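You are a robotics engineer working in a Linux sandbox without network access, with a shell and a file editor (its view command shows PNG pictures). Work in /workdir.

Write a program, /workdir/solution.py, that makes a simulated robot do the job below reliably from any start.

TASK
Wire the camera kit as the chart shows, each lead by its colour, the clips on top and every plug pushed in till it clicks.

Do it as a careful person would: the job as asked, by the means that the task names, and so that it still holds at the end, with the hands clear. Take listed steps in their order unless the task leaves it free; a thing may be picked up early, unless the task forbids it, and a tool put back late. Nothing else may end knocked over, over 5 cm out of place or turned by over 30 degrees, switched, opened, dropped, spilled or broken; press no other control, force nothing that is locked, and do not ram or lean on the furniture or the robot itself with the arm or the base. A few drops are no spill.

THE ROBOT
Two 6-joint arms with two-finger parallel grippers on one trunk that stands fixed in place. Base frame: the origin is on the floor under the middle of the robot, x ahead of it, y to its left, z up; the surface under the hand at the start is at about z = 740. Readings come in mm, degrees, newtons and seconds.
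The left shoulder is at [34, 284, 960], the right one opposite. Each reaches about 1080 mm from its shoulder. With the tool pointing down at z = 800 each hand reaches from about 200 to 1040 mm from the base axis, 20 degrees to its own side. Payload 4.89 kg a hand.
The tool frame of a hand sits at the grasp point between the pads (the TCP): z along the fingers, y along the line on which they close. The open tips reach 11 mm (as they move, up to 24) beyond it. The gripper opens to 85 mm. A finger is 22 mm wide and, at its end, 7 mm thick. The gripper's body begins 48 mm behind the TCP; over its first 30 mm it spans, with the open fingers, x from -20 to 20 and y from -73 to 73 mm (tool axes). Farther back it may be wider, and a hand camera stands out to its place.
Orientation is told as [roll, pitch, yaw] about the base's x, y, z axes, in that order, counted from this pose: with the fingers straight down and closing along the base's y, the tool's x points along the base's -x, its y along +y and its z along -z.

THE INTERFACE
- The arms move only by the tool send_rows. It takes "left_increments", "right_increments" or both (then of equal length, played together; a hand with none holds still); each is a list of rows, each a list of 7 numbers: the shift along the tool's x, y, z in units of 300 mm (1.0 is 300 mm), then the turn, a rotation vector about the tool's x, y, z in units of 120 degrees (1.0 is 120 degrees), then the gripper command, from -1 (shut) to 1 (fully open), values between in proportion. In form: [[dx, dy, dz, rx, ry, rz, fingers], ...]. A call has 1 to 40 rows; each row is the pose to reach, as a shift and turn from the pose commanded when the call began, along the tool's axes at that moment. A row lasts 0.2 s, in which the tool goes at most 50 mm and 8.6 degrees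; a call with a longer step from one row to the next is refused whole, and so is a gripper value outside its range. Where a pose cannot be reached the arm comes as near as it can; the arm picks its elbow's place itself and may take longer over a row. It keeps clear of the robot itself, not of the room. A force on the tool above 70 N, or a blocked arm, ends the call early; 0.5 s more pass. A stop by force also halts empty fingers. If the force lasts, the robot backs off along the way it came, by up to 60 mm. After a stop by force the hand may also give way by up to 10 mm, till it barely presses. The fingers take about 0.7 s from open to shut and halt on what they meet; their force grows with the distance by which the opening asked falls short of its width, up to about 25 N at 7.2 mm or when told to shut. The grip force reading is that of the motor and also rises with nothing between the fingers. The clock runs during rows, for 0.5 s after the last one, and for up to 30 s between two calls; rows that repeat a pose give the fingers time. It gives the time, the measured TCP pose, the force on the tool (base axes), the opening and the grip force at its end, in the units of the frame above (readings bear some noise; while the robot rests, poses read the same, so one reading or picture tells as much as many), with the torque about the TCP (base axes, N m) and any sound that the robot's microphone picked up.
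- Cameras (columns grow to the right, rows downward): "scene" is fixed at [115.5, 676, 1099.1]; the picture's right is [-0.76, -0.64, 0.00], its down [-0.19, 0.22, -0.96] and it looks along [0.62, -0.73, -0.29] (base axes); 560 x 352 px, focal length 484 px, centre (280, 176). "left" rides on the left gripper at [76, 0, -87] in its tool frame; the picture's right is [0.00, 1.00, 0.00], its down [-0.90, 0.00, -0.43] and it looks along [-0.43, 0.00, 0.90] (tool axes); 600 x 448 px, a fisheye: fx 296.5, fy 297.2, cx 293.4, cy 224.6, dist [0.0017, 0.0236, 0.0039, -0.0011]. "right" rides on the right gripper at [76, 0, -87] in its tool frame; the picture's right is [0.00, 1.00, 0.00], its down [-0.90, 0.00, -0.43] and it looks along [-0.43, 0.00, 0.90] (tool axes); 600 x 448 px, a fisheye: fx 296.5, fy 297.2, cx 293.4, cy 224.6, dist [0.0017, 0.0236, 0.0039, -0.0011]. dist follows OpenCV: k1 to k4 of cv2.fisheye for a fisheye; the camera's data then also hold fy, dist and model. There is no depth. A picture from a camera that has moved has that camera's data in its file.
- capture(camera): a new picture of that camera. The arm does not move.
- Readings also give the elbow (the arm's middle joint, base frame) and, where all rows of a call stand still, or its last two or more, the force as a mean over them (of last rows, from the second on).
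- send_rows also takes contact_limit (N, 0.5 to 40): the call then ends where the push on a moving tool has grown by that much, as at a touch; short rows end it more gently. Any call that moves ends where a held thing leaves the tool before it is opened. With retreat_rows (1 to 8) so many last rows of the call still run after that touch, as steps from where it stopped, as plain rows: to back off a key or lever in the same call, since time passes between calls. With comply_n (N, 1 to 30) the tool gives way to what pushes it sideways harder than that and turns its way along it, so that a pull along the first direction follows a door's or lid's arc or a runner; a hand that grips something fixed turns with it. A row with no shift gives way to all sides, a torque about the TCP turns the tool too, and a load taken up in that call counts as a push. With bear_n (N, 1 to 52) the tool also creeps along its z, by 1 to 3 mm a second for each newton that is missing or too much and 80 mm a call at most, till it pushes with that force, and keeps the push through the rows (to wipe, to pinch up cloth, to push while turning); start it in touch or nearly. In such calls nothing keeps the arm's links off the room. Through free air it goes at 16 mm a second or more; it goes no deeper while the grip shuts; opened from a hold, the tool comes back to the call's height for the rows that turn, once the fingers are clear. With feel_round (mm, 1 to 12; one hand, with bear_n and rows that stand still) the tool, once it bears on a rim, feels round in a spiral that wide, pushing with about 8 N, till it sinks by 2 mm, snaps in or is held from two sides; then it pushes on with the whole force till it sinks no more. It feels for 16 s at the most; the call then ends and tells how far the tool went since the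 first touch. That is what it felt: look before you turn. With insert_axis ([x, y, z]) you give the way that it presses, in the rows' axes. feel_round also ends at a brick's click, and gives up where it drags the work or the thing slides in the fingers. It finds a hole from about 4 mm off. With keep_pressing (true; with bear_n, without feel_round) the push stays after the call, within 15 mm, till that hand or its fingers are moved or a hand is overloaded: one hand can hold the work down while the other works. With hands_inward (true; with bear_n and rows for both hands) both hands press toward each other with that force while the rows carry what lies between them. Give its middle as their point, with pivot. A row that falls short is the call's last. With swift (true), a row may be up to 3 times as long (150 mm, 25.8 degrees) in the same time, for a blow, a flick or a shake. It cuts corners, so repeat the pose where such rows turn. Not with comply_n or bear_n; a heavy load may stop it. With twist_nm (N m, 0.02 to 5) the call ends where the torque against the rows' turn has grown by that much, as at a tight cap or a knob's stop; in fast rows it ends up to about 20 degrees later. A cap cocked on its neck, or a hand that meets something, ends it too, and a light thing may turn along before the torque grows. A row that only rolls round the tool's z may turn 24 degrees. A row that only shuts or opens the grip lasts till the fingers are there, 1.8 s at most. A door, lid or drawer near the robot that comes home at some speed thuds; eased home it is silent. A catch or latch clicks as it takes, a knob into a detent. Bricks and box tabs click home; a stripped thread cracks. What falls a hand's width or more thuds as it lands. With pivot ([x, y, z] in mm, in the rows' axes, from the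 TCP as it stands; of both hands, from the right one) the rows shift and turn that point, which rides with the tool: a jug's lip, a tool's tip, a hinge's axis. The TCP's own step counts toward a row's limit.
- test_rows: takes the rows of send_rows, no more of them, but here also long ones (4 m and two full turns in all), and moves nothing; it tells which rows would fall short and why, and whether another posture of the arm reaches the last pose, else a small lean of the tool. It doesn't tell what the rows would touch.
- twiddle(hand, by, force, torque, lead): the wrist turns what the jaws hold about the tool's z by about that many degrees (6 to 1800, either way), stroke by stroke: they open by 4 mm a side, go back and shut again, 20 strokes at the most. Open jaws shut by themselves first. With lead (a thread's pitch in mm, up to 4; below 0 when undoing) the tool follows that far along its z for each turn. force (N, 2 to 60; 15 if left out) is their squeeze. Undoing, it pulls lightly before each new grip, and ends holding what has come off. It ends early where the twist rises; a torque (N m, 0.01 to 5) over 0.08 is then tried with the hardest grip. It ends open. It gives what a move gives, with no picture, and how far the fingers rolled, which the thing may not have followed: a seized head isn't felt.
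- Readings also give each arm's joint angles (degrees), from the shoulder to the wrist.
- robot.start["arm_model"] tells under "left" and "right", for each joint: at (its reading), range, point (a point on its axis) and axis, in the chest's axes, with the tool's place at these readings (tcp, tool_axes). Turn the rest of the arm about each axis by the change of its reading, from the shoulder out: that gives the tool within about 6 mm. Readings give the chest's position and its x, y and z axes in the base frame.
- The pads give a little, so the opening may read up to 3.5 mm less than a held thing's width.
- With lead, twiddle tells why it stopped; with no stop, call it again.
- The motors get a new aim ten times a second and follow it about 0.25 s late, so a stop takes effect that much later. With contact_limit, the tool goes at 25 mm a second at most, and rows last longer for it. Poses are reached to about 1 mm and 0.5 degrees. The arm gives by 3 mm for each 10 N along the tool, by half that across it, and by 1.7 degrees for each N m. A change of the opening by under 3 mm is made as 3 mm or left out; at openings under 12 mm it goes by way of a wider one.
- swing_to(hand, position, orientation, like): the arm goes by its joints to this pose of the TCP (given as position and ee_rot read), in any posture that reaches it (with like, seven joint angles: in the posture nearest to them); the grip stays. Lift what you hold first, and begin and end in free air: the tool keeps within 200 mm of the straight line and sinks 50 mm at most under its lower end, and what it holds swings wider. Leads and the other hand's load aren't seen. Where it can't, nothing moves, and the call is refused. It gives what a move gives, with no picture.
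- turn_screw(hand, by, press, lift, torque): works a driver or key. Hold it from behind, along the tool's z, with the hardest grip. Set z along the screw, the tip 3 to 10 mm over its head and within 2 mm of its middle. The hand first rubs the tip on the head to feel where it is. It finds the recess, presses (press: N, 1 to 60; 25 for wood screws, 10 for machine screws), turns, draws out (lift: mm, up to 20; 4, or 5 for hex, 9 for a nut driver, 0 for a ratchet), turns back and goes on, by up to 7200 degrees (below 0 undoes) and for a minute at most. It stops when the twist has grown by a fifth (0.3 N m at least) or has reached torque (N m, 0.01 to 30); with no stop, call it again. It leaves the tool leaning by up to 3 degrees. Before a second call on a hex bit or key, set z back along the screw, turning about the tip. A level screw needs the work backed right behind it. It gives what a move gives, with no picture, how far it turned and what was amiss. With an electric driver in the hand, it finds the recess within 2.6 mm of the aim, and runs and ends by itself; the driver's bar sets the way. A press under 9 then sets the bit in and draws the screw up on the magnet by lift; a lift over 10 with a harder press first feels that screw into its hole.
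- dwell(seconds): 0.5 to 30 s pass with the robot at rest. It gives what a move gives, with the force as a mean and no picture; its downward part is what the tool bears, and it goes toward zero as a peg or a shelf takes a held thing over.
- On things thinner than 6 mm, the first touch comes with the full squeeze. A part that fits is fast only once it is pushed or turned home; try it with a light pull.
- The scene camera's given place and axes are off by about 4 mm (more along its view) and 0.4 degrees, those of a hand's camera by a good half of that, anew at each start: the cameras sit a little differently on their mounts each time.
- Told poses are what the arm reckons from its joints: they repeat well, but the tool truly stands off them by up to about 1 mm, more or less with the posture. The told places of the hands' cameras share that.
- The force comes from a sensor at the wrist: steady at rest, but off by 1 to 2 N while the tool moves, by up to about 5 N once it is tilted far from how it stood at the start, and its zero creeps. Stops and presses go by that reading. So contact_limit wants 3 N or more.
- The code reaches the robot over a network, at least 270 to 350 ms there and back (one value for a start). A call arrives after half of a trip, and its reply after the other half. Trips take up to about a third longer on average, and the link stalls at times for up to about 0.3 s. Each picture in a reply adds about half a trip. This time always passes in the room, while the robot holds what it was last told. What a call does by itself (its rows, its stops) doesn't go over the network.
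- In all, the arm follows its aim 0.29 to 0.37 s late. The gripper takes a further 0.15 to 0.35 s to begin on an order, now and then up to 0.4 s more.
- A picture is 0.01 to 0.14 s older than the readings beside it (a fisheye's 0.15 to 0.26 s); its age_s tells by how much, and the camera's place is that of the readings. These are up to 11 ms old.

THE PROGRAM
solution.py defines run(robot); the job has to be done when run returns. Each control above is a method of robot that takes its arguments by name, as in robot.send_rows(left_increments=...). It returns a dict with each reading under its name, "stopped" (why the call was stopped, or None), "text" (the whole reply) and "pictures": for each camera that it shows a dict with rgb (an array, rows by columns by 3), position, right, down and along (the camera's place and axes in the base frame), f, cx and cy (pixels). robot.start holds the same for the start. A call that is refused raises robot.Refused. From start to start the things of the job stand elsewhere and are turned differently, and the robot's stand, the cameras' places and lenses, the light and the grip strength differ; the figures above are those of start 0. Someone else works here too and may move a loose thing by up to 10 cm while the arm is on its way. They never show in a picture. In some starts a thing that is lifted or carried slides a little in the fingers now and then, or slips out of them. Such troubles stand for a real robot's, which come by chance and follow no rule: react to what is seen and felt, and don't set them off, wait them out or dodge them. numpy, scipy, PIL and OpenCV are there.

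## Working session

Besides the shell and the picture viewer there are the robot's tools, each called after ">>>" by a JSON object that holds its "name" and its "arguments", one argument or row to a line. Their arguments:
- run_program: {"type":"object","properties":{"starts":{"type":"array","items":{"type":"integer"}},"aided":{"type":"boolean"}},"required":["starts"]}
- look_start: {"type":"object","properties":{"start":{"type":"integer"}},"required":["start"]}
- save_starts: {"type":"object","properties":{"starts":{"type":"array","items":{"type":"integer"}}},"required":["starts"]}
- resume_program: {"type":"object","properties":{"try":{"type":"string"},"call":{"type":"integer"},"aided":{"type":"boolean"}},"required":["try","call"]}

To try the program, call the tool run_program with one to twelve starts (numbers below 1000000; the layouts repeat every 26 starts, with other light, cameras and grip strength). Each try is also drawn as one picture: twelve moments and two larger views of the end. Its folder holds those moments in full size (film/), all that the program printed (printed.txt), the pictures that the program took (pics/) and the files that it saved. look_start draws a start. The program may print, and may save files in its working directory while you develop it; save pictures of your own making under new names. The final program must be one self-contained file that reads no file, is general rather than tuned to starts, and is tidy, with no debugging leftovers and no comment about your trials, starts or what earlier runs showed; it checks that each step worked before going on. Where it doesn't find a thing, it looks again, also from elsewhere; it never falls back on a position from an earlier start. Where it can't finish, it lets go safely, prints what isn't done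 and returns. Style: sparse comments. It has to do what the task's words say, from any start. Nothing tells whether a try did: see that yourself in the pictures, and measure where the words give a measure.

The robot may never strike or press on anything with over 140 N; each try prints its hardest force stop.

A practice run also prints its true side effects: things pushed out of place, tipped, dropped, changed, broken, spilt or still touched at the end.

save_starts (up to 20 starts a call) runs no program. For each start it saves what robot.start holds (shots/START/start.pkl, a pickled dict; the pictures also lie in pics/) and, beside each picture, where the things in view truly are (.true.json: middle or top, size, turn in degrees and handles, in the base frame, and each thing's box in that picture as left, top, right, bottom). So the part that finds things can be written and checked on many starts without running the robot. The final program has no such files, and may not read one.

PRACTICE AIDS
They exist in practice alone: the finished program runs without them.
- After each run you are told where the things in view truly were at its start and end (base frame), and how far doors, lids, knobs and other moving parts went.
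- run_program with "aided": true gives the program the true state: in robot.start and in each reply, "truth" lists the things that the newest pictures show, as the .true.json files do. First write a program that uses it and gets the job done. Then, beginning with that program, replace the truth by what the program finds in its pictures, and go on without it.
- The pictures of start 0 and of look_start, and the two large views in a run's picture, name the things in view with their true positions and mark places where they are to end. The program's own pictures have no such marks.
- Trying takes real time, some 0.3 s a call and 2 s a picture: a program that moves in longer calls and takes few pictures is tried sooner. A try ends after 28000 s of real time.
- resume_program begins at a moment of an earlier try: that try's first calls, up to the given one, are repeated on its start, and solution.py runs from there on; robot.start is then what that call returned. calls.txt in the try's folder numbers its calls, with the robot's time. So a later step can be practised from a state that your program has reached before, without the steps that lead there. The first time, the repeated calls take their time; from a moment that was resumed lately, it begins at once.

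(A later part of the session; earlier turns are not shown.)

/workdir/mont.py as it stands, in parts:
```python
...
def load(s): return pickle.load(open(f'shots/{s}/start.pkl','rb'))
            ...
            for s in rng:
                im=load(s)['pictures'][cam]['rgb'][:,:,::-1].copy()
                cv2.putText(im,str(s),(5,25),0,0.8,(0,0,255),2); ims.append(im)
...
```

View /workdir/v/m_scene0.png

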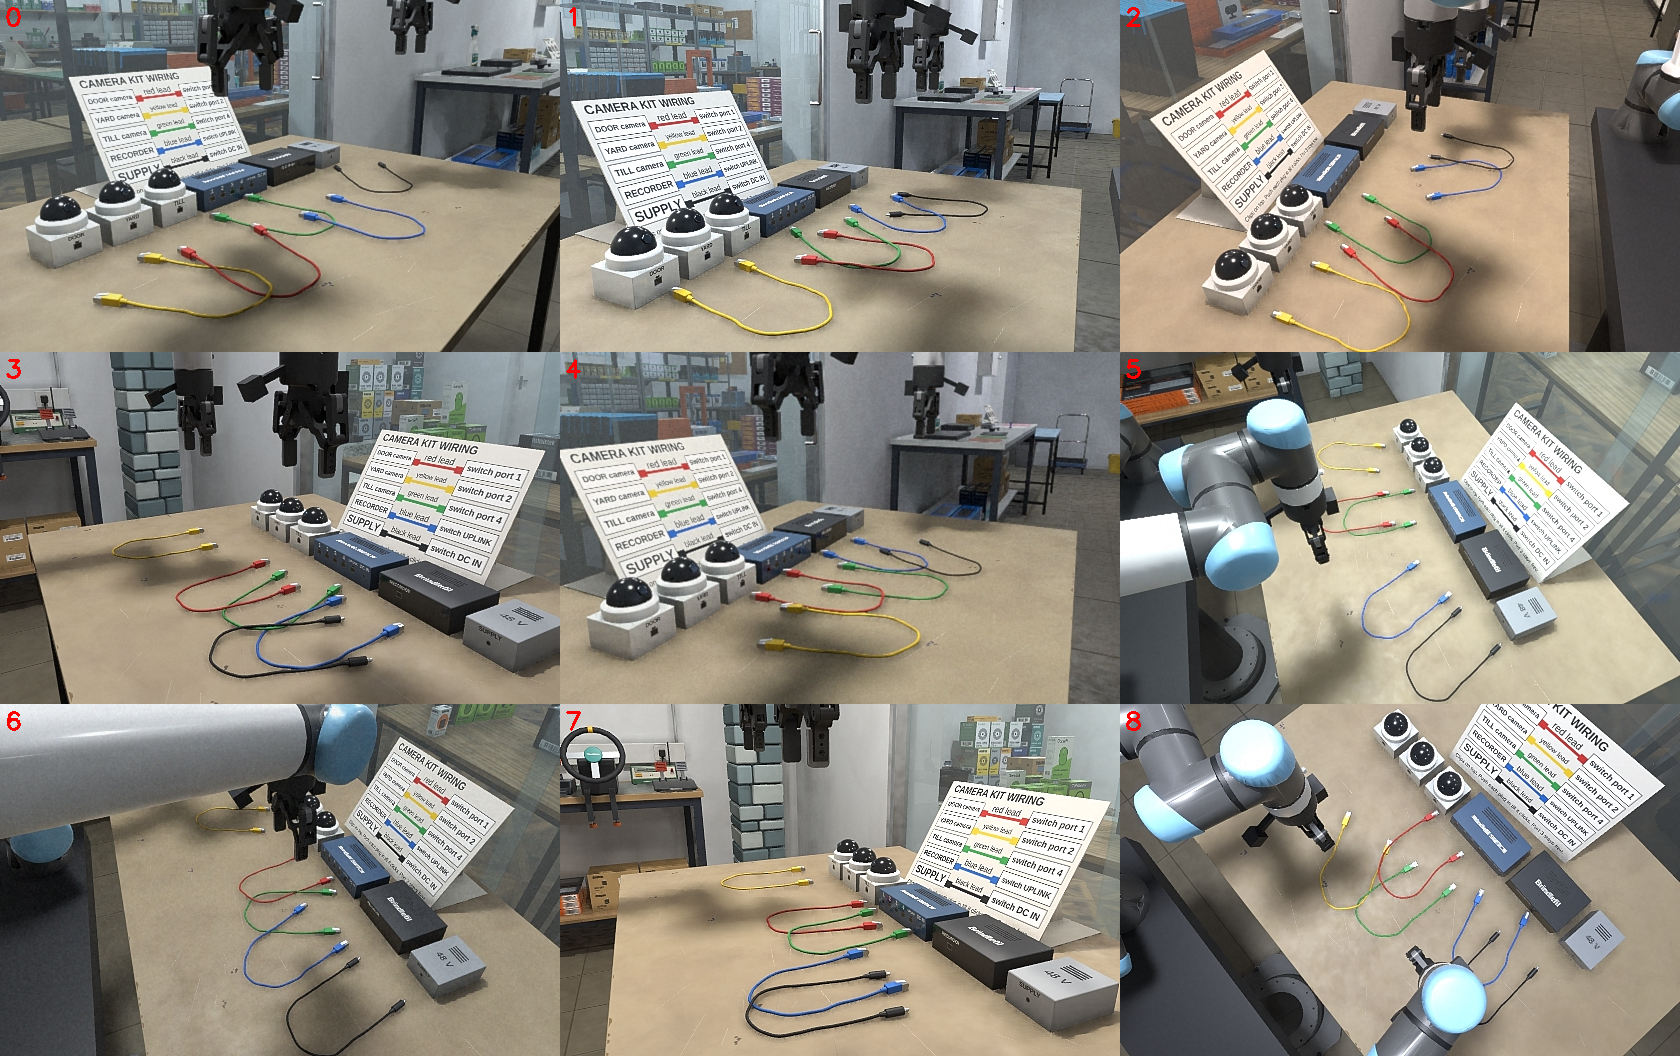

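View /workdir/v/m_scene1.png

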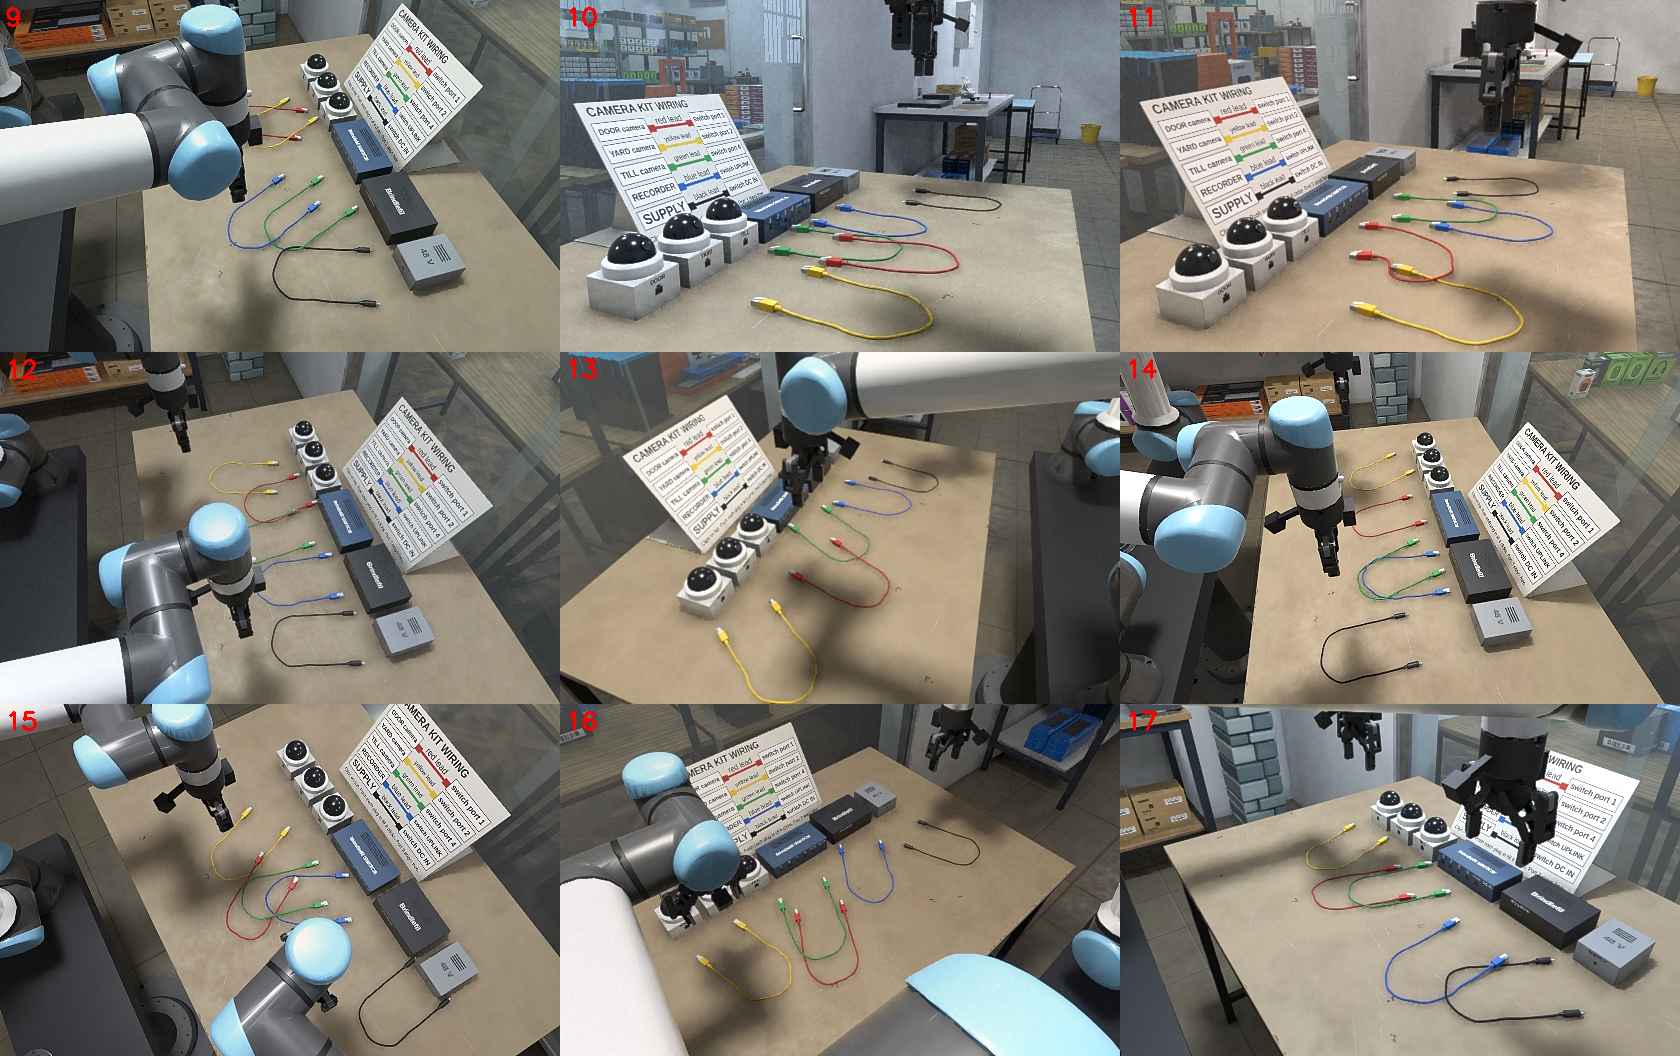

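View /workdir/v/m_scene2.png

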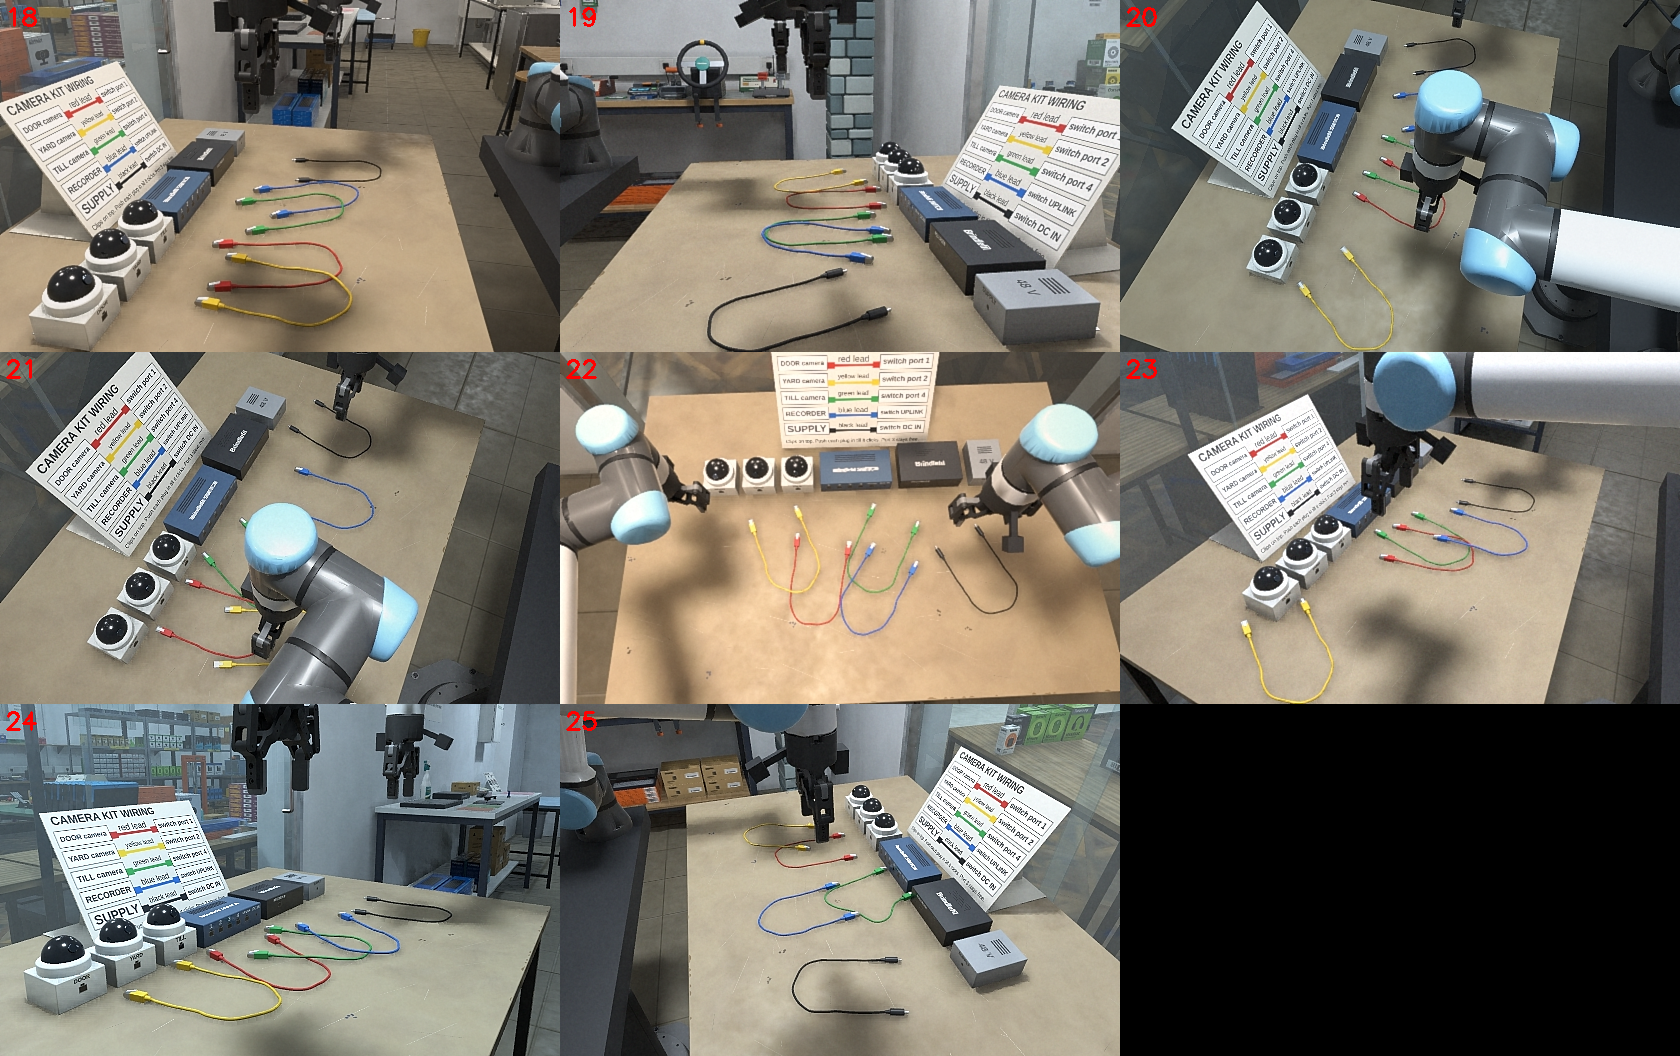

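View /workdir/v/m_left0.png

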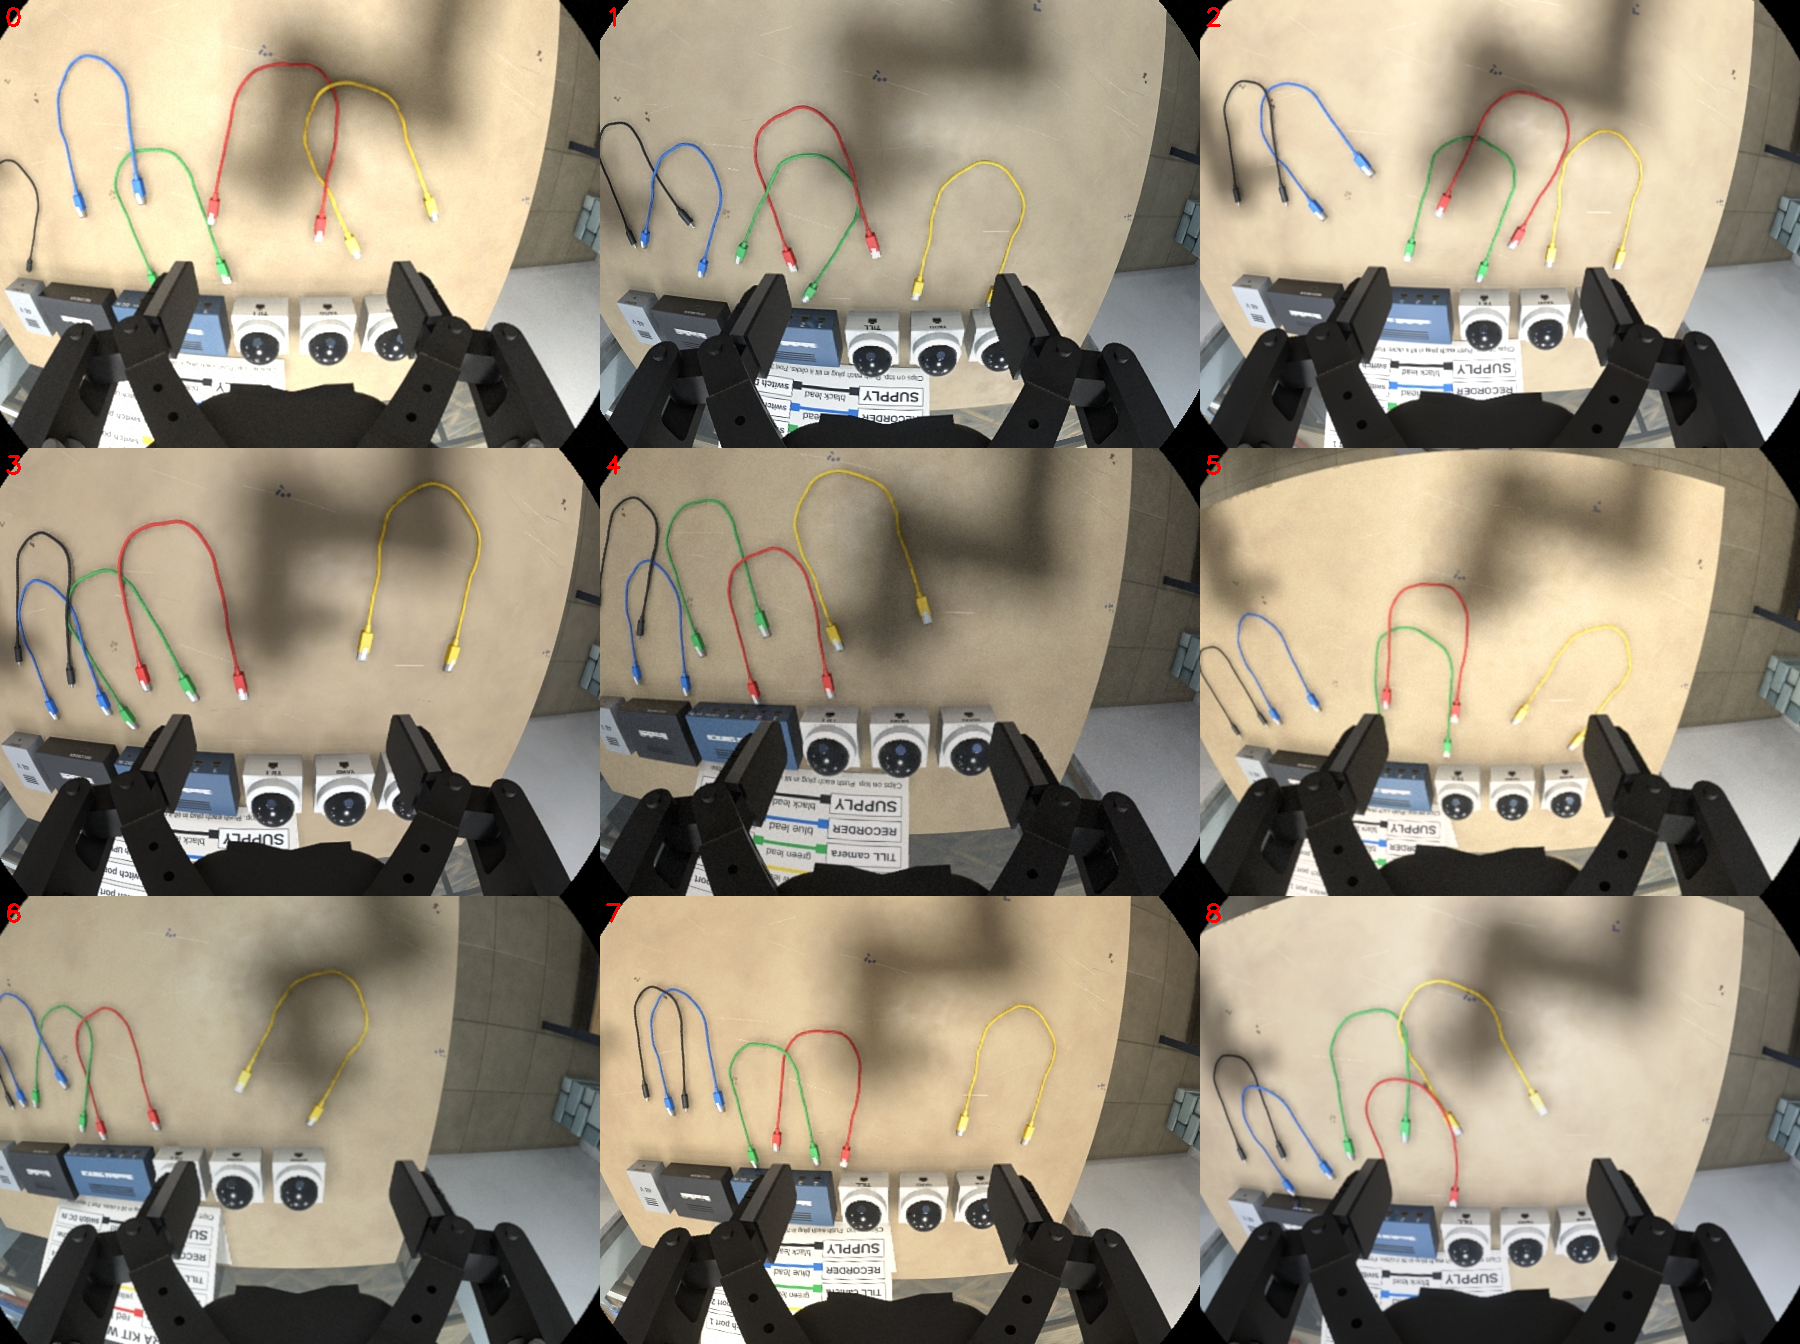

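```bash
cd /workdir; python3 - <<'E'
import json,glob
names=set()
for s in range(26):
    th={}
    for c in ('scene','left','right'):
        for t in json.load(open(f'shots/{s}/pics/000_{c}.true.json'))['things']:
            names.add(t['name'])
            if 'plug' in t['name']: th[(t['name'],tuple(t['centre']))]=t
    print(s,' | '.join(f"{k[0][:3]} {k[1][0]:.0f},{k[1][1]:.0f},{k[1][2]-740:.0f} {t['yaw']+90:.0f}/{t['tilt']}" for k,t in sorted(th.items())))
print(names)
E
```

```text
0 bla 716,-468,6 -36/90 | bla 791,-365,6 -36/90 | blu 641,-40,7 1/87 | blu 660,-162,6 4/90 | gre 775,74,6 12/90 | gre 803,-51,6 12/90 | red 674,71,6 -14/90 | red 701,219,7 -5/87 | yel 670,380,6 27/90 | yel 731,268,6 27/90
1 bla 602,-27,6 36/90 | bla 643,-192,6 9/90 | blu 643,-149,6 -34/90 | blu 699,-23,6 -31/90 | gre 666,69,7 -32/89 | gre 738,176,6 -35/90 | red 646,285,7 14/87 | red 674,154,6 11/90 | yel 726,352,6 -9/90 | yel 746,479,6 -9/90
2 bla 586,-306,6 -6/90 | bla 591,-177,7 0/87 | blu 547,-4,6 35/90 | blu 620,-109,6 34/90 | gre 696,55,6 -19/90 | gre 737,176,6 -19/90 | red 615,119,7 -26/89 | red 671,234,6 -26/90 | yel 705,291,6 -4/90 | yel 714,419,6 -4/90
3 bla 653,-210,6 -19/90 | bla 694,-92,7 -14/87 | blu 740,-37,7 7/87 | blu 758,-168,6 7/90 | gre 710,116,6 21/90 | gre 765,2,6 24/90 | red 694,49,6 6/90 | red 705,190,6 9/90 | yel 648,349,6 -7/90 | yel 662,476,6 -7/90
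4 bla 621,-330,6 -29/90 | bla 684,-219,6 -29/90 | blu 772,-268,6 -9/90 | blu 792,-141,6 -9/90 | gre 689,36,6 13/90 | gre 718,-89,6 13/90 | red 789,128,6 6/90 | red 802,0,6 6/90 | yel 673,265,6 18/90 | yel 712,143,6 18/90
5 bla 789,-371,6 20/90 | bla 832,-491,6 20/90 | blu 737,-202,6 18/90 | blu 776,-324,6 18/90 | gre 782,-63,6 -1/90 | gre 830,61,6 -7/90 | red 723,-40,6 -11/90 | red 748,83,6 -10/90 | yel 755,196,6 -29/90 | yel 816,308,6 -29/90
6 bla 674,-151,6 14/90 | bla 704,-276,6 14/90 | blu 635,41,7 23/88 | blu 669,-103,6 15/90 | gre 672,-52,6 -19/90 | gre 727,68,7 -25/87 | red 721,236,6 10/90 | red 743,111,6 4/90 | yel 654,404,6 -28/90 | yel 714,517,6 -28/90
7 bla 707,-170,6 -6/90 | bla 733,-65,6 -11/90 | blu 733,18,6 3/90 | blu 740,-110,6 3/90 | gre 840,191,6 5/90 | gre 851,64,6 5/90 | red 813,122,6 -13/90 | red 842,247,6 -13/90 | yel 779,449,6 -9/90 | yel 799,575,6 -9/90
8 bla 715,-235,6 6/90 | bla 728,-363,6 6/90 | blu 751,-135,6 24/90 | blu 803,-252,6 24/90 | gre 665,40,7 -11/90 | gre 703,-72,6 1/90 | red 776,-17,6 -10/90 | red 799,109,6 -10/90 | yel 621,245,6 30/90 | yel 654,116,6 28/90
9 bla 782,-291,6 -19/90 | bla 822,-169,6 -18/90 | blu 684,91,6 28/90 | blu 748,-21,6 29/90 | gre 783,60,6 25/90 | gre 834,-58,6 23/90 | red 772,234,6 -26/90 | red 827,349,6 -26/90 | yel 789,405,7 28/90 | yel 848,292,6 28/90
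10 bla 646,-312,6 4/90 | bla 654,-440,6 4/90 | blu 777,-201,6 -2/90 | blu 782,-73,6 -2/90 | gre 775,100,6 11/90 | gre 799,-26,6 12/90 | red 669,109,6 10/90 | red 698,-12,7 9/89 | yel 679,158,6 -5/90 | yel 690,286,6 -5/90
11 bla 694,-258,6 21/90 | bla 750,-355,6 29/90 | blu 682,-56,6 2/90 | blu 685,-183,6 2/90 | gre 770,-66,6 21/90 | gre 818,-184,6 20/90 | red 773,115,6 20/90 | red 816,-5,6 20/90 | yel 685,135,6 -4/90 | yel 694,262,6 -4/90
12 bla 800,-376,6 -14/90 | bla 832,-252,6 -14/90 | blu 817,-196,6 -7/90 | blu 833,-69,6 -7/90 | gre 790,106,6 4/90 | gre 800,-22,6 4/90 | red 841,247,6 8/90 | red 859,120,7 8/90 | yel 748,204,6 -18/90 | yel 788,326,6 -18/90
13 bla 654,-375,6 -7/90 | bla 669,-248,6 -7/90 | blu 722,-68,6 3/90 | blu 728,-196,6 3/90 | gre 747,-27,6 -26/90 | gre 801,89,6 -26/90 | red 665,102,7 -24/87 | red 714,250,6 -13/90 | yel 717,354,6 -32/90 | yel 785,463,6 -32/90
14 bla 652,-323,6 3/90 | bla 659,-451,6 3/90 | blu 776,-274,6 0/90 | blu 781,-144,6 -3/90 | gre 733,-91,7 21/87 | gre 781,-213,6 17/90 | red 755,111,6 9/90 | red 775,-16,6 9/90 | yel 741,358,6 24/90 | yel 794,241,6 24/90
15 bla 825,-234,6 7/90 | bla 841,-361,6 7/90 | blu 734,-51,6 -24/90 | blu 798,61,6 -29/90 | gre 701,18,7 -16/88 | gre 742,132,6 -12/90 | red 624,220,7 33/87 | red 668,105,7 30/88 | yel 662,367,6 20/90 | yel 728,254,6 24/90
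16 bla 666,-372,6 22/90 | bla 714,-491,6 22/90 | blu 726,-311,6 -32/90 | blu 793,-202,6 -32/90 | gre 720,-80,6 -21/90 | gre 740,60,6 -22/90 | red 626,-63,6 -27/90 | red 683,50,6 -27/90 | yel 727,304,6 14/90 | yel 757,179,6 14/90
17 bla 712,-382,6 -31/90 | bla 775,-271,6 -30/90 | blu 699,-223,11 1/92 | blu 700,-82,6 2/90 | gre 756,15,6 -20/90 | gre 799,135,6 -20/90 | red 680,50,6 -22/90 | red 727,169,6 -22/90 | yel 748,422,6 16/90 | yel 784,300,6 16/90
18 bla 623,-271,6 14/90 | bla 651,-396,6 13/90 | blu 644,-90,6 34/90 | blu 709,-200,6 31/90 | gre 678,-17,6 29/90 | gre 732,-132,6 27/90 | red 693,167,6 15/90 | red 726,44,6 15/90 | yel 688,84,6 -4/90 | yel 698,211,6 -4/90
19 bla 650,-137,6 20/90 | bla 693,-257,6 20/90 | blu 698,-87,6 -27/90 | blu 754,28,6 -24/90 | gre 743,117,6 2/90 | gre 750,-11,6 -1/90 | red 780,175,6 -6/90 | red 794,303,6 -6/90 | yel 732,492,6 19/90 | yel 773,371,6 19/90
20 bla 749,-302,6 29/90 | bla 811,-414,6 29/90 | blu 720,-81,6 28/90 | blu 781,-194,6 28/90 | gre 767,-30,6 -5/90 | gre 779,97,6 -5/90 | red 748,45,6 -16/90 | red 784,168,6 -16/90 | yel 762,325,6 -32/90 | yel 829,433,6 -32/90
21 bla 798,-549,6 -12/90 | bla 825,-424,6 -12/90 | blu 733,-168,6 4/90 | blu 742,-296,6 4/90 | gre 804,-81,6 -22/90 | gre 843,43,6 -24/90 | red 842,112,7 7/88 | red 842,238,6 3/90 | yel 689,245,6 26/90 | yel 727,129,7 23/87
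22 bla 586,-91,6 27/90 | bla 644,-205,6 27/90 | blu 547,-17,6 -31/90 | blu 602,92,7 -33/88 | gre 657,-34,6 -26/90 | gre 713,81,6 -26/90 | red 606,151,6 -13/90 | red 635,285,6 -6/90 | yel 679,405,6 17/90 | yel 716,282,6 22/90
23 bla 683,-169,6 13/90 | bla 713,-293,6 13/90 | blu 674,14,8 6/85 | blu 681,-119,6 2/90 | gre 772,-48,6 -5/90 | gre 826,75,6 -11/90 | red 763,148,6 12/90 | red 793,23,6 13/90 | yel 850,372,6 -33/90 | yel 919,480,6 -33/90
24 bla 664,-363,6 11/90 | bla 687,-489,6 11/90 | blu 677,-310,6 -21/90 | blu 723,-187,7 -26/87 | gre 709,-6,7 29/88 | gre 766,-141,6 22/90 | red 737,-91,6 -20/90 | red 779,41,6 -14/90 | yel 771,235,6 11/90 | yel 796,110,6 11/90
25 bla 661,-392,6 -19/90 | bla 702,-271,6 -19/90 | blu 651,13,6 5/90 | blu 661,-114,6 5/90 | gre 802,36,6 12/90 | gre 829,-89,6 12/90 | red 741,125,6 -2/90 | red 745,253,6 -2/90 | yel 621,215,7 -26/87 | yel 684,336,6 -25/90
{'red plug', 'green lead', 'green plug', 'red lead', 'blue plug', 'black lead', 'blue lead', 'black plug', 'yellow lead', 'yellow plug'}
```

```bash
cd /workdir; cat > lib.py <<'E'
import numpy as np, cv2, pickle
from scipy.spatial.transform import Rotation as Rot
R0=np.diag([-1.,1,-1])
def ori(roll=0,pitch=0,yaw=0):
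    return Rot.from_euler('xyz',[roll,pitch,yaw],degrees=True).as_matrix()@R0
class Cam:
    def __init__(s,p):
        s.rgb=p['rgb']; s.o=np.array(p['position'],float)
        M=np.array([p['right'],p['down'],p['along']],float)
        u,_,vt=np.linalg.svd(M); s.M=u@vt
        s.fx=p['f']; s.fy=p.get('fy',p['f']); s.cx=p['cx']; s.cy=p['cy']
        s.k=np.array(p['dist']) if p.get('model')=='fisheye' else None
    def project(s,P):
        q=(np.asarray(P,float)-s.o)@s.M.T
        if s.k is None:
            return np.stack([s.fx*q[...,0]/q[...,2]+s.cx,s.fy*q[...,1]/q[...,2]+s.cy],-1)
        r=np.hypot(q[...,0],q[...,1])+1e-9; t=np.arctan2(r,q[...,2]); t2=t*t
        d=t*(1+t2*(s.k[0]+t2*(s.k[1]+t2*(s.k[2]+t2*s.k[3]))))/r
        return np.stack([s.fx*q[...,0]*d+s.cx,s.fy*q[...,1]*d+s.cy],-1)
    def ray(s,uv):
        uv=np.asarray(uv,float); a=(uv[...,0]-s.cx)/s.fx; b=(uv[...,1]-s.cy)/s.fy
        if s.k is None: v=np.stack([a,b,np.ones_like(a)],-1); v/=np.linalg.norm(v,axis=-1,keepdims=True); return v@s.M
        d=np.hypot(a,b)+1e-9; t=d.copy()
        for _ in range(12):
            t2=t*t; t=d/(1+t2*(s.k[0]+t2*(s.k[1]+t2*(s.k[2]+t2*s.k[3]))))
        return np.stack([a/d*np.sin(t),b/d*np.sin(t),np.cos(t)],-1)@s.M
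    def onz(s,uv,z):
        v=s.ray(uv); return s.o+v*((z-s.o[2])/v[...,2:3])
    def sample(s,P,interp=cv2.INTER_CUBIC):
        uv=s.project(P).astype(np.float32)
        return cv2.remap(s.rgb,uv[...,0],uv[...,1],interp)
def plane(o,u,v,nu,nv):
    a,b=np.meshgrid(np.arange(nu),np.arange(nv))
    return np.asarray(o,float)+a[...,None]*np.asarray(u,float)+b[...,None]*np.asarray(v,float)
def save(n,im): cv2.imwrite(n,np.ascontiguousarray(im[:,:,::-1]) if im.ndim==3 else im)
def load(s): return pickle.load(open(f'/workdir/shots/{s}/start.pkl','rb'))
E
python3 - <<'E'
from lib import *
out=[]
for s in (0,22):
  d=load(s); row=[]
  for c in ('left','right'):
    cam=Cam(d['pictures'][c]); im=cam.sample(plane([1100,600,740],[0,-1.5,0],[-1.5,0,0],800,480))
    for x in range(400,1101,100): cv2.putText(im,str(x),(0,int((1100-x)/1.5)),0,.4,(255,0,0)); cv2.line(im,(0,int((1100-x)/1.5)),(799,int((1100-x)/1.5)),(255,0,255))
    for y in range(-500,601,100): cv2.putText(im,str(y),(int((600-y)/1.5),470),0,.4,(255,0,0))
    row.append(im)
  out.append(np.hstack(row))
save('v/a.png',np.vstack(out))
E
```

```text
(no output)
```

View /workdir/v/a.png

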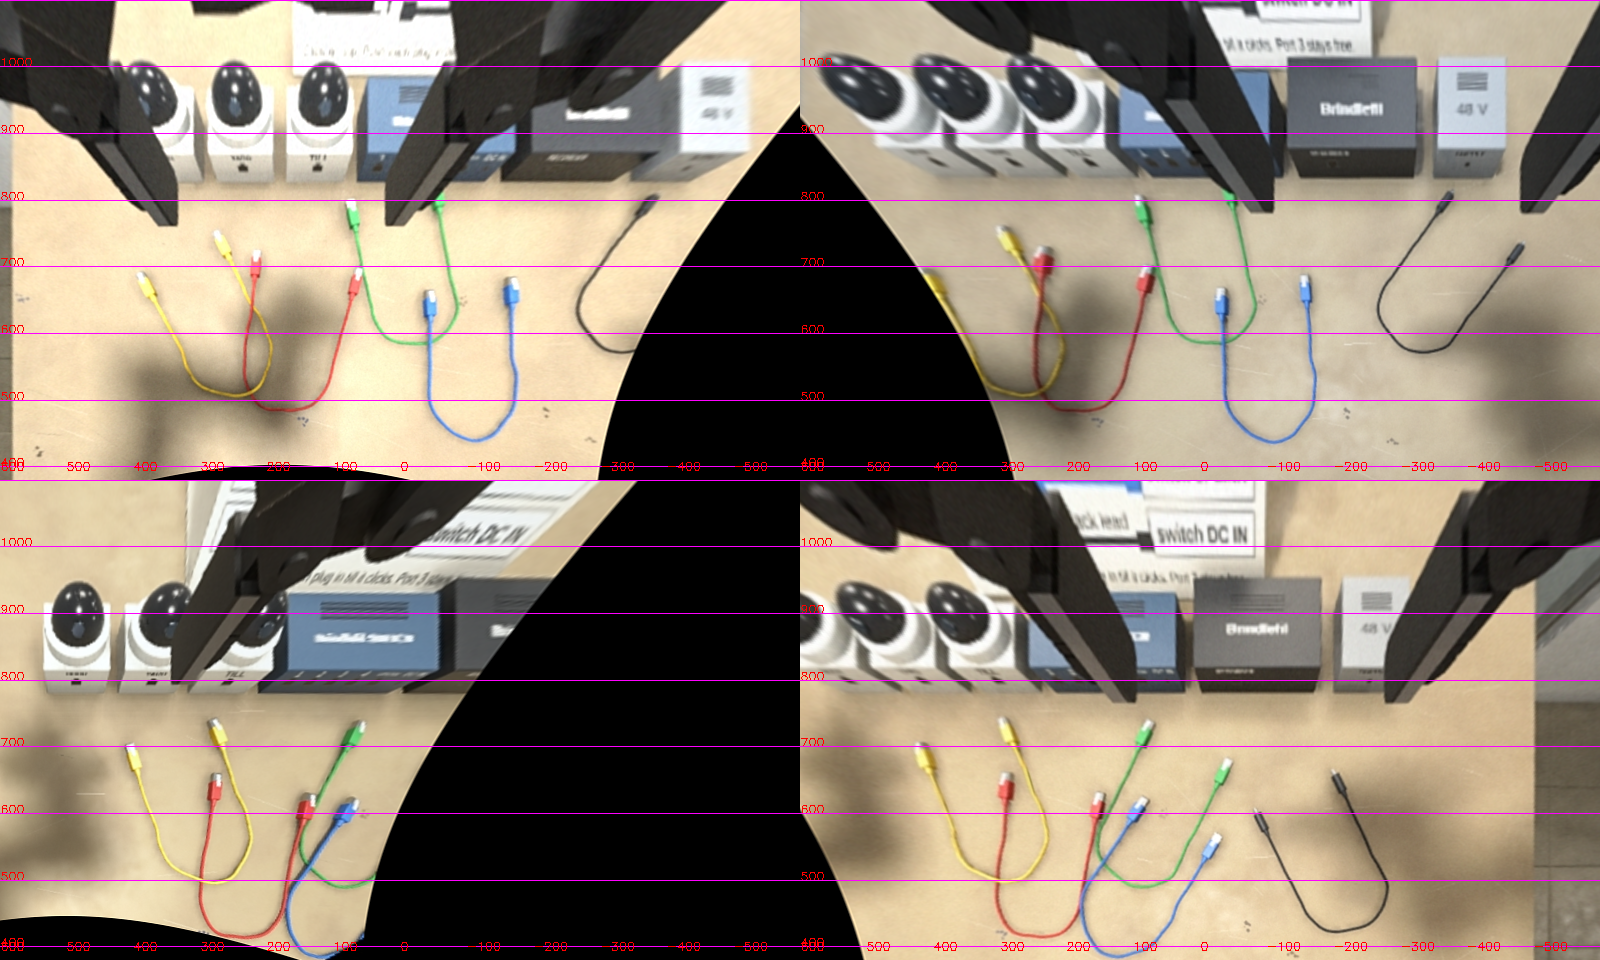

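```bash
cd /workdir; cat > base.py <<'E'
import numpy as np, cv2, pickle
from scipy.spatial.transform import Rotation as Rot
R0=np.diag([-1.,1,-1])
def ori(roll=0,pitch=0,yaw=0):
    return Rot.from_euler('xyz',[roll,pitch,yaw],degrees=True).as_matrix()@R0
class Arm:
    def __init__(s,robot,side):
        s.robot=robot; s.side=side; s.r=robot.start; s.sync(); s.g=min(1,s.r[side+'_gripper_width']/42.5-1)
    def sync(s):
        s.p=np.array(s.r[s.side+'_position'],float); s.R=ori(*s.r[s.side+'_ee_rot'])
    def rows(s,p,R,g,step,turn,hold):
        d=s.R.T@(p-s.p); w=Rot.from_matrix(s.R.T@R).as_rotvec(degrees=True)
        n=max(1,int(np.ceil(max(np.linalg.norm(d)/step,np.linalg.norm(w)/turn))))
        return [[*(d*f/300),*(w*f/120),g] for f in list(np.arange(1,n+1)/n)+[1]*hold]
    def go(s,p=None,R=None,w=None,step=40,turn=8,hold=1,**kw):
        p=s.p if p is None else np.array(p,float); R=s.R if R is None else R
        if w is not None: s.g=w/42.5-1
        rows=[[float(x) for x in r] for r in s.rows(p,R,s.g,step,turn,hold)]
        s.r=s.robot.send_rows(**{s.side+'_increments':rows},**kw)
        s.p,s.R=p,R
        r=s.r; k=s.side
        print(k,'t',r['t'],'aim',p.round(1),'at',r[k+'_position'],r[k+'_ee_rot'],'F',r[k+'_force'],'T',r[k+'_wrist_torque'],'w',r[k+'_gripper_width'],r[k+'_gripper_force'],'stop',r['stopped'],{a:b for a,b in r.items() if not a.startswith(('left','right','chest')) and a not in('t','text','pictures','stopped','truth')},list(r.get('pictures',{})))
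        if r['stopped']: s.sync()
        return r
    def snap(s,name,cam=None):
        r=s.robot.capture(camera=cam or s.side)
        pickle.dump(r,open(name+'.pkl','wb')); return r
E
cat base.py > solution.py; cat >> solution.py <<'E'
def run(robot):
    L=Arm(robot,'left'); R=Arm(robot,'right')
    r=R.go([600,-400,1000],ori()); print(r['text'])
    L.go([740,245,860],ori()); r=L.snap('a0'); print(r['text'],r.keys())
    L.go([780,245,790],ori()); L.snap('a1')
    L.go([760,0,860],ori())
    L.go([780,0,790],ori()); L.snap('a2')
    L.go([780,0,790],ori(0,-30,0)); L.snap('a3')
    L.go([700,219,860],ori())
    L.go([700,219,785],ori()); L.snap('a4')
    L.go([600,300,1000],ori())
    R.go([760,-230,860],ori()); R.snap('a5')
    R.go([780,-230,790],ori(0,-30,0)); R.snap('a6')
    R.go([780,-380,790],ori(0,-30,0)); R.snap('a7')
    R.go([716,-468,790],ori(0,0,-36)); R.snap('a8')
    R.go([600,-400,1000],ori())
E
```

```text
(no output)
```

>>> {"name": "run_program", "arguments": {
  "starts": [0],
  "aided": true
}}

```text
start 0: the program ran to its end; ended at 35 s after 23 calls; force stops 0; side effects: none; picture: runs/004_start0/film.png
truly, at the start (base frame, mm): red lead middle [562.0, 169.0, 743.0]; red plug middle [701.0, 219.0, 747.0], turned -95.0 degrees; red plug middle [674.0, 71.0, 746.0], turned -104.0 degrees; yellow lead middle [586.0, 266.0, 744.0]; yellow plug middle [670.0, 380.0, 746.0], turned -63.0 degrees; yellow plug middle [731.0, 268.0, 746.0], turned -63.0 degrees; green lead middle [664.0, -15.0, 743.0]; green plug middle [775.0, 74.0, 746.0], turned -78.0 degrees; green plug middle [803.0, -51.0, 746.0], turned -78.0 degrees; blue lead middle [523.0, -109.0, 743.0]; blue plug middle [641.0, -40.0, 747.0], turned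 -89.0 degrees; blue plug middle [660.0, -162.0, 746.0], turned -86.0 degrees; black lead middle [651.0, -342.0, 743.0]; black plug middle [791.0, -365.0, 746.0], turned -126.0 degrees; black plug middle [716.0, -468.0, 746.0], turned -126.0 degrees
truly, at the end (base frame, mm): red lead middle [562.0, 169.0, 743.0]; red plug middle [701.0, 219.0, 747.0], turned -95.0 degrees; red plug middle [674.0, 71.0, 746.0], turned -104.0 degrees; yellow lead middle [586.0, 266.0, 744.0]; yellow plug middle [670.0, 380.0, 746.0], turned -63.0 degrees; yellow plug middle [731.0, 268.0, 746.0], turned -63.0 degrees; green lead middle [664.0, -15.0, 743.0]; green plug middle [775.0, 74.0, 746.0], turned -78.0 degrees; green plug middle [803.0, -51.0, 746.0], turned -78.0 degrees; blue lead middle [523.0, -109.0, 743.0]; blue plug middle [641.0, -40.0, 747.0], turned -89.0 degrees; blue plug middle [660.0, -162.0, 746.0], turned -86.0 degrees; black lead middle [651.0, -342.0, 743.0]; black plug middle [791.0, -365.0, 746.0], turned -126.0 degrees; black plug middle [716.0, -468.0, 746.0], turned -126.0 degrees
8, 0.0, 93.0, 105.8, 90.0, 10.8]
left_elbow: [151.0, 395.2, 1374.0]
right_position: [599.9, -400.4, 1000.2]
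right_ee_rot: [0.0, -0.1, -0.3]
right_force: [-0.2, 0.8, 0.0]
right_wrist_torque: [-0.12, -0.02, -0.01]
right_gripper_width: 85.3
right_gripper_force: 0.1
right_joint angles: [-12.3, 7.6, 0.0, 103.2, 110.9, 90.0, -12.0]
right_elbow: [116.9, -425.1, 1381.1]
right joints allow a turn about the tool's z of: [180.0, -160.0]
chest position: [0.0, 0.0, 959.9]
chest axes: [[1.0, 0.0, 0.0001], [0.0, 1.0, 0.0], [-0.0001, 0.0, 1.0]]
left t 4.3 aim [740. 245. 860.] at [739.9, 245.2, 860.0] [0.0, 0.1, 0.0] F [0.0, 0.1, -0.7] T [-0.03, -0.03, -0.01] w 85.3 0.1 stop None {} []
taken dict_keys(['stopped', 'text', 'taken', 'truth', 'pictures'])
left t 6.6 aim [780. 245. 790.] at [779.6, 244.7, 789.9] [0.0, 0.0, 0.0] F [-0.5, 0.2, -0.2] T [-0.03, -0.09, -0.01] w 85.3 0.1 stop None {} []
left t 9.7 aim [760.   0. 860.] at [759.0, -0.3, 860.3] [0.0, 0.0, 0.0] F [0.1, 0.8, -0.1] T [-0.09, 0.0, -0.02] w 85.3 0.0 stop None {} []
left t 11.2 aim [780.   0. 790.] at [780.1, -0.1, 790.6] [0.0, 0.0, 0.0] F [-0.4, 0.3, 0.3] T [-0.03, -0.06, -0.01] w 85.3 0.2 stop None {} []
left t 13.7 aim [780.   0. 790.] at [779.7, 0.2, 790.2] [-0.2, -29.9, 0.0] F [2.7, -0.7, -0.4] T [0.14, 0.28, 0.05] w 85.3 0.1 stop None {} []
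left t 16.8 aim [700. 219. 860.] at [699.7, 218.3, 860.2] [-0.1, -0.3, -0.1] F [-0.3, 0.1, -0.6] T [0.0, -0.07, -0.02] w 85.3 0.0 stop None {} []
left t 18.4 aim [700. 219. 785.] at [699.7, 219.1, 785.5] [0.0, -0.1, -0.1] F [-0.4, 0.1, 0.5] T [0.0, -0.08, -0.01] w 85.3 0.0 stop None {} []
left t 21.4 aim [ 600.  300. 1000.] at [599.8, 300.2, 1000.4] [-0.1, -0.1, -0.1] F [0.5, 0.6, 0.0] T [-0.06, 0.05, -0.01] w 85.3 0.1 stop None {} []
right t 24.0 aim [ 760. -230.  860.] at [760.3, -229.4, 860.1] [0.0, 0.1, 0.3] F [0.0, -0.1, -0.5] T [0.01, -0.02, -0.01] w 85.3 0.0 stop None {} []
right t 26.5 aim [ 780. -230.  790.] at [780.1, -229.7, 790.6] [0.2, -30.0, 0.2] F [1.4, -0.8, -1.2] T [0.09, 0.09, 0.05] w 85.3 0.1 stop None {} []
right t 28.9 aim [ 780. -380.  790.] at [780.1, -379.8, 790.0] [0.2, -30.0, 0.2] F [1.5, -0.9, -0.9] T [0.11, 0.16, 0.06] w 85.3 0.0 stop None {} []
right t 31.8 aim [ 716. -468.  790.] at [716.2, -468.0, 790.3] [0.2, -0.3, -35.8] F [0.4, -0.1, -0.3] T [0.02, 0.06, 0.0] w 85.3 0.0 stop None {} []
right t 34.8 aim [ 600. -400. 1000.] at [599.9, -400.1, 1000.1] [0.2, -0.2, 0.0] F [0.4, 0.1, -1.0] T [-0.02, 0.06, -0.03] w 85.3 0.0 stop None {} []
```

```bash
cd /workdir; ls runs/004_start0 runs/004_start0/*/; cat runs/004_start0/calls.txt | cut -c1-200 | head; python3 - <<'E'
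from lib import *
import glob
ims=[]
for i in range(9):
    r=pickle.load(open(glob.glob(f'runs/004_start0/**/a{i}.pkl',recursive=True)[0],'rb'))
    ims.append(list(r['pictures'].values())[0]['rgb'][::-1,::-1])
save('v/a.png',np.vstack([np.hstack(ims[i:i+3]) for i in (0,3,6)]))
print(r['truth'])
E
```

```text
runs/004_start0:
a0.pkl
a1.pkl
a2.pkl
a3.pkl
a4.pkl
a5.pkl
a6.pkl
a7.pkl
a8.pkl
calls.txt
film
film.png
pics
printed.txt
solution.py

runs/004_start0/film/:
00_0s.png
01_7s.png
02_7s.png
03_14s.png
04_14s.png
05_21s.png
06_21s.png
07_26s.png
08_26s.png
09_32s.png
10_32s.png
11_35s.png

runs/004_start0/pics/:
000_left.json
000_left.png
000_right.json
000_right.png
000_scene.json
000_scene.png
003_left.json
003_left.png
006_left.json
006_left.png
009_left.json
009_left.png
012_left.json
012_left.png
015_left.json
015_left.png
019_right.json
019_right.png
022_right.json
022_right.png
024_right.json
024_right.png
027_right.json
027_right.png
1 1.9 s send_rows
2 4.3 s send_rows
3 4.7 s capture
4 6.6 s send_rows
5 6.9 s capture
6 9.7 s send_rows
7 11.2 s send_rows
8 11.6 s capture
9 13.7 s send_rows
10 14.0 s capture
[{'name': 'red lead', 'centre': [562.0, 169.0, 743.0], 'corners': [[503.0, 223.0, 742.0], [495.0, 133.0, 742.0], [653.0, 76.0, 746.0], [679.0, 221.0, 748.0]], 'top_z': 748.0}, {'name': 'red plug', 'centre': [701.0, 219.0, 747.0], 'size': [14.0, 13.0, 49.0], 'yaw': -95.0, 'tilt': 87, 'foot_top_z': [739.0, 755.0]}, {'name': 'red plug', 'centre': [674.0, 71.0, 746.0], 'size': [14.0, 13.0, 49.0], 'yaw': -104.0, 'tilt': 90, 'foot_top_z': [740.0, 753.0]}, {'name': 'yellow lead', 'centre': [586.0, 266.0, 744.0], 'corners': [[650.0, 370.0, 746.0], [516.0, 289.0, 744.0], [552.0, 201.0, 744.0], [711.0, 258.0, 746.0]], 'top_z': 747.0}, {'name': 'yellow plug', 'centre':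 [670.0, 380.0, 746.0], 'size': [14.0, 13.0, 49.0], 'yaw': -63.0, 'tilt': 90, 'foot_top_z': [740.0, 753.0]}, {'name': 'yellow plug', 'centre': [731.0, 268.0, 746.0], 'size': [14.0, 13.0, 49.0], 'yaw': -63.0, 'tilt': 90, 'foot_top_z': [740.0, 753.0]}, {'name': 'green lead', 'centre': [664.0, -15.0, 743.0], 'corners': [[753.0, 70.0, 746.0], [594.0, 19.0, 742.0], [610.0, -73.0, 742.0], [781.0, -55.0, 746.0]], 'top_z': 746.0}, {'name': 'green plug', 'centre': [775.0, 74.0, 746.0], 'size': [14.0, 13.0, 49.0], 'yaw': -78.0, 'tilt': 90, 'foot_top_z': [740.0, 753.0]}, {'name': 'green plug', 'centre': [803.0, -51.0, 746.0], 'size': [14.0, 13.0, 49.0], 'yaw': -78.0, 'tilt': 90, 'foot_top_z': [740.0, 753.0]}, {'name': 'blue lead', 'centre': [523.0, -109.0, 743.0], 'corners': [[619.0, -40.0, 748.0], [455.0, -73.0, 742.0], [456.0, -146.0, 742.0], [638.0, -163.0, 746.0]], 'top_z': 748.0}, {'name': 'blue plug', 'centre': [641.0, -40.0, 747.0], 'size': [14.0, 13.0, 49.0], 'yaw': -89.0, 'tilt': 87, 'foot_top_z': [739.0, 755.0]}, {'name': 'blue plug', 'centre': [660.0, -162.0, 746.0], 'size': [14.0, 13.0, 49.0], 'yaw': -86.0, 'tilt': 90, 'foot_top_z': [740.0, 753.0]}, {'name': 'black lead', 'centre': [651.0, -342.0, 743.0], 'corners': [[630.0, -267.0, 742.0], [573.0, -345.0, 742.0], [699.0, -456.0, 746.0], [774.0, -352.0, 746.0]], 'top_z': 746.0}, {'name': 'black plug', 'centre': [791.0, -365.0, 746.0], 'size': [13.0, 13.0, 46.0], 'yaw': -126.0, 'tilt': 90, 'foot_top_z': [740.0, 753.0]}, {'name': 'black plug', 'centre': [716.0, -468.0, 746.0], 'size': [13.0, 13.0, 46.0], 'yaw': -126.0, 'tilt': 90, 'foot_top_z': [740.0, 753.0]}]
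```

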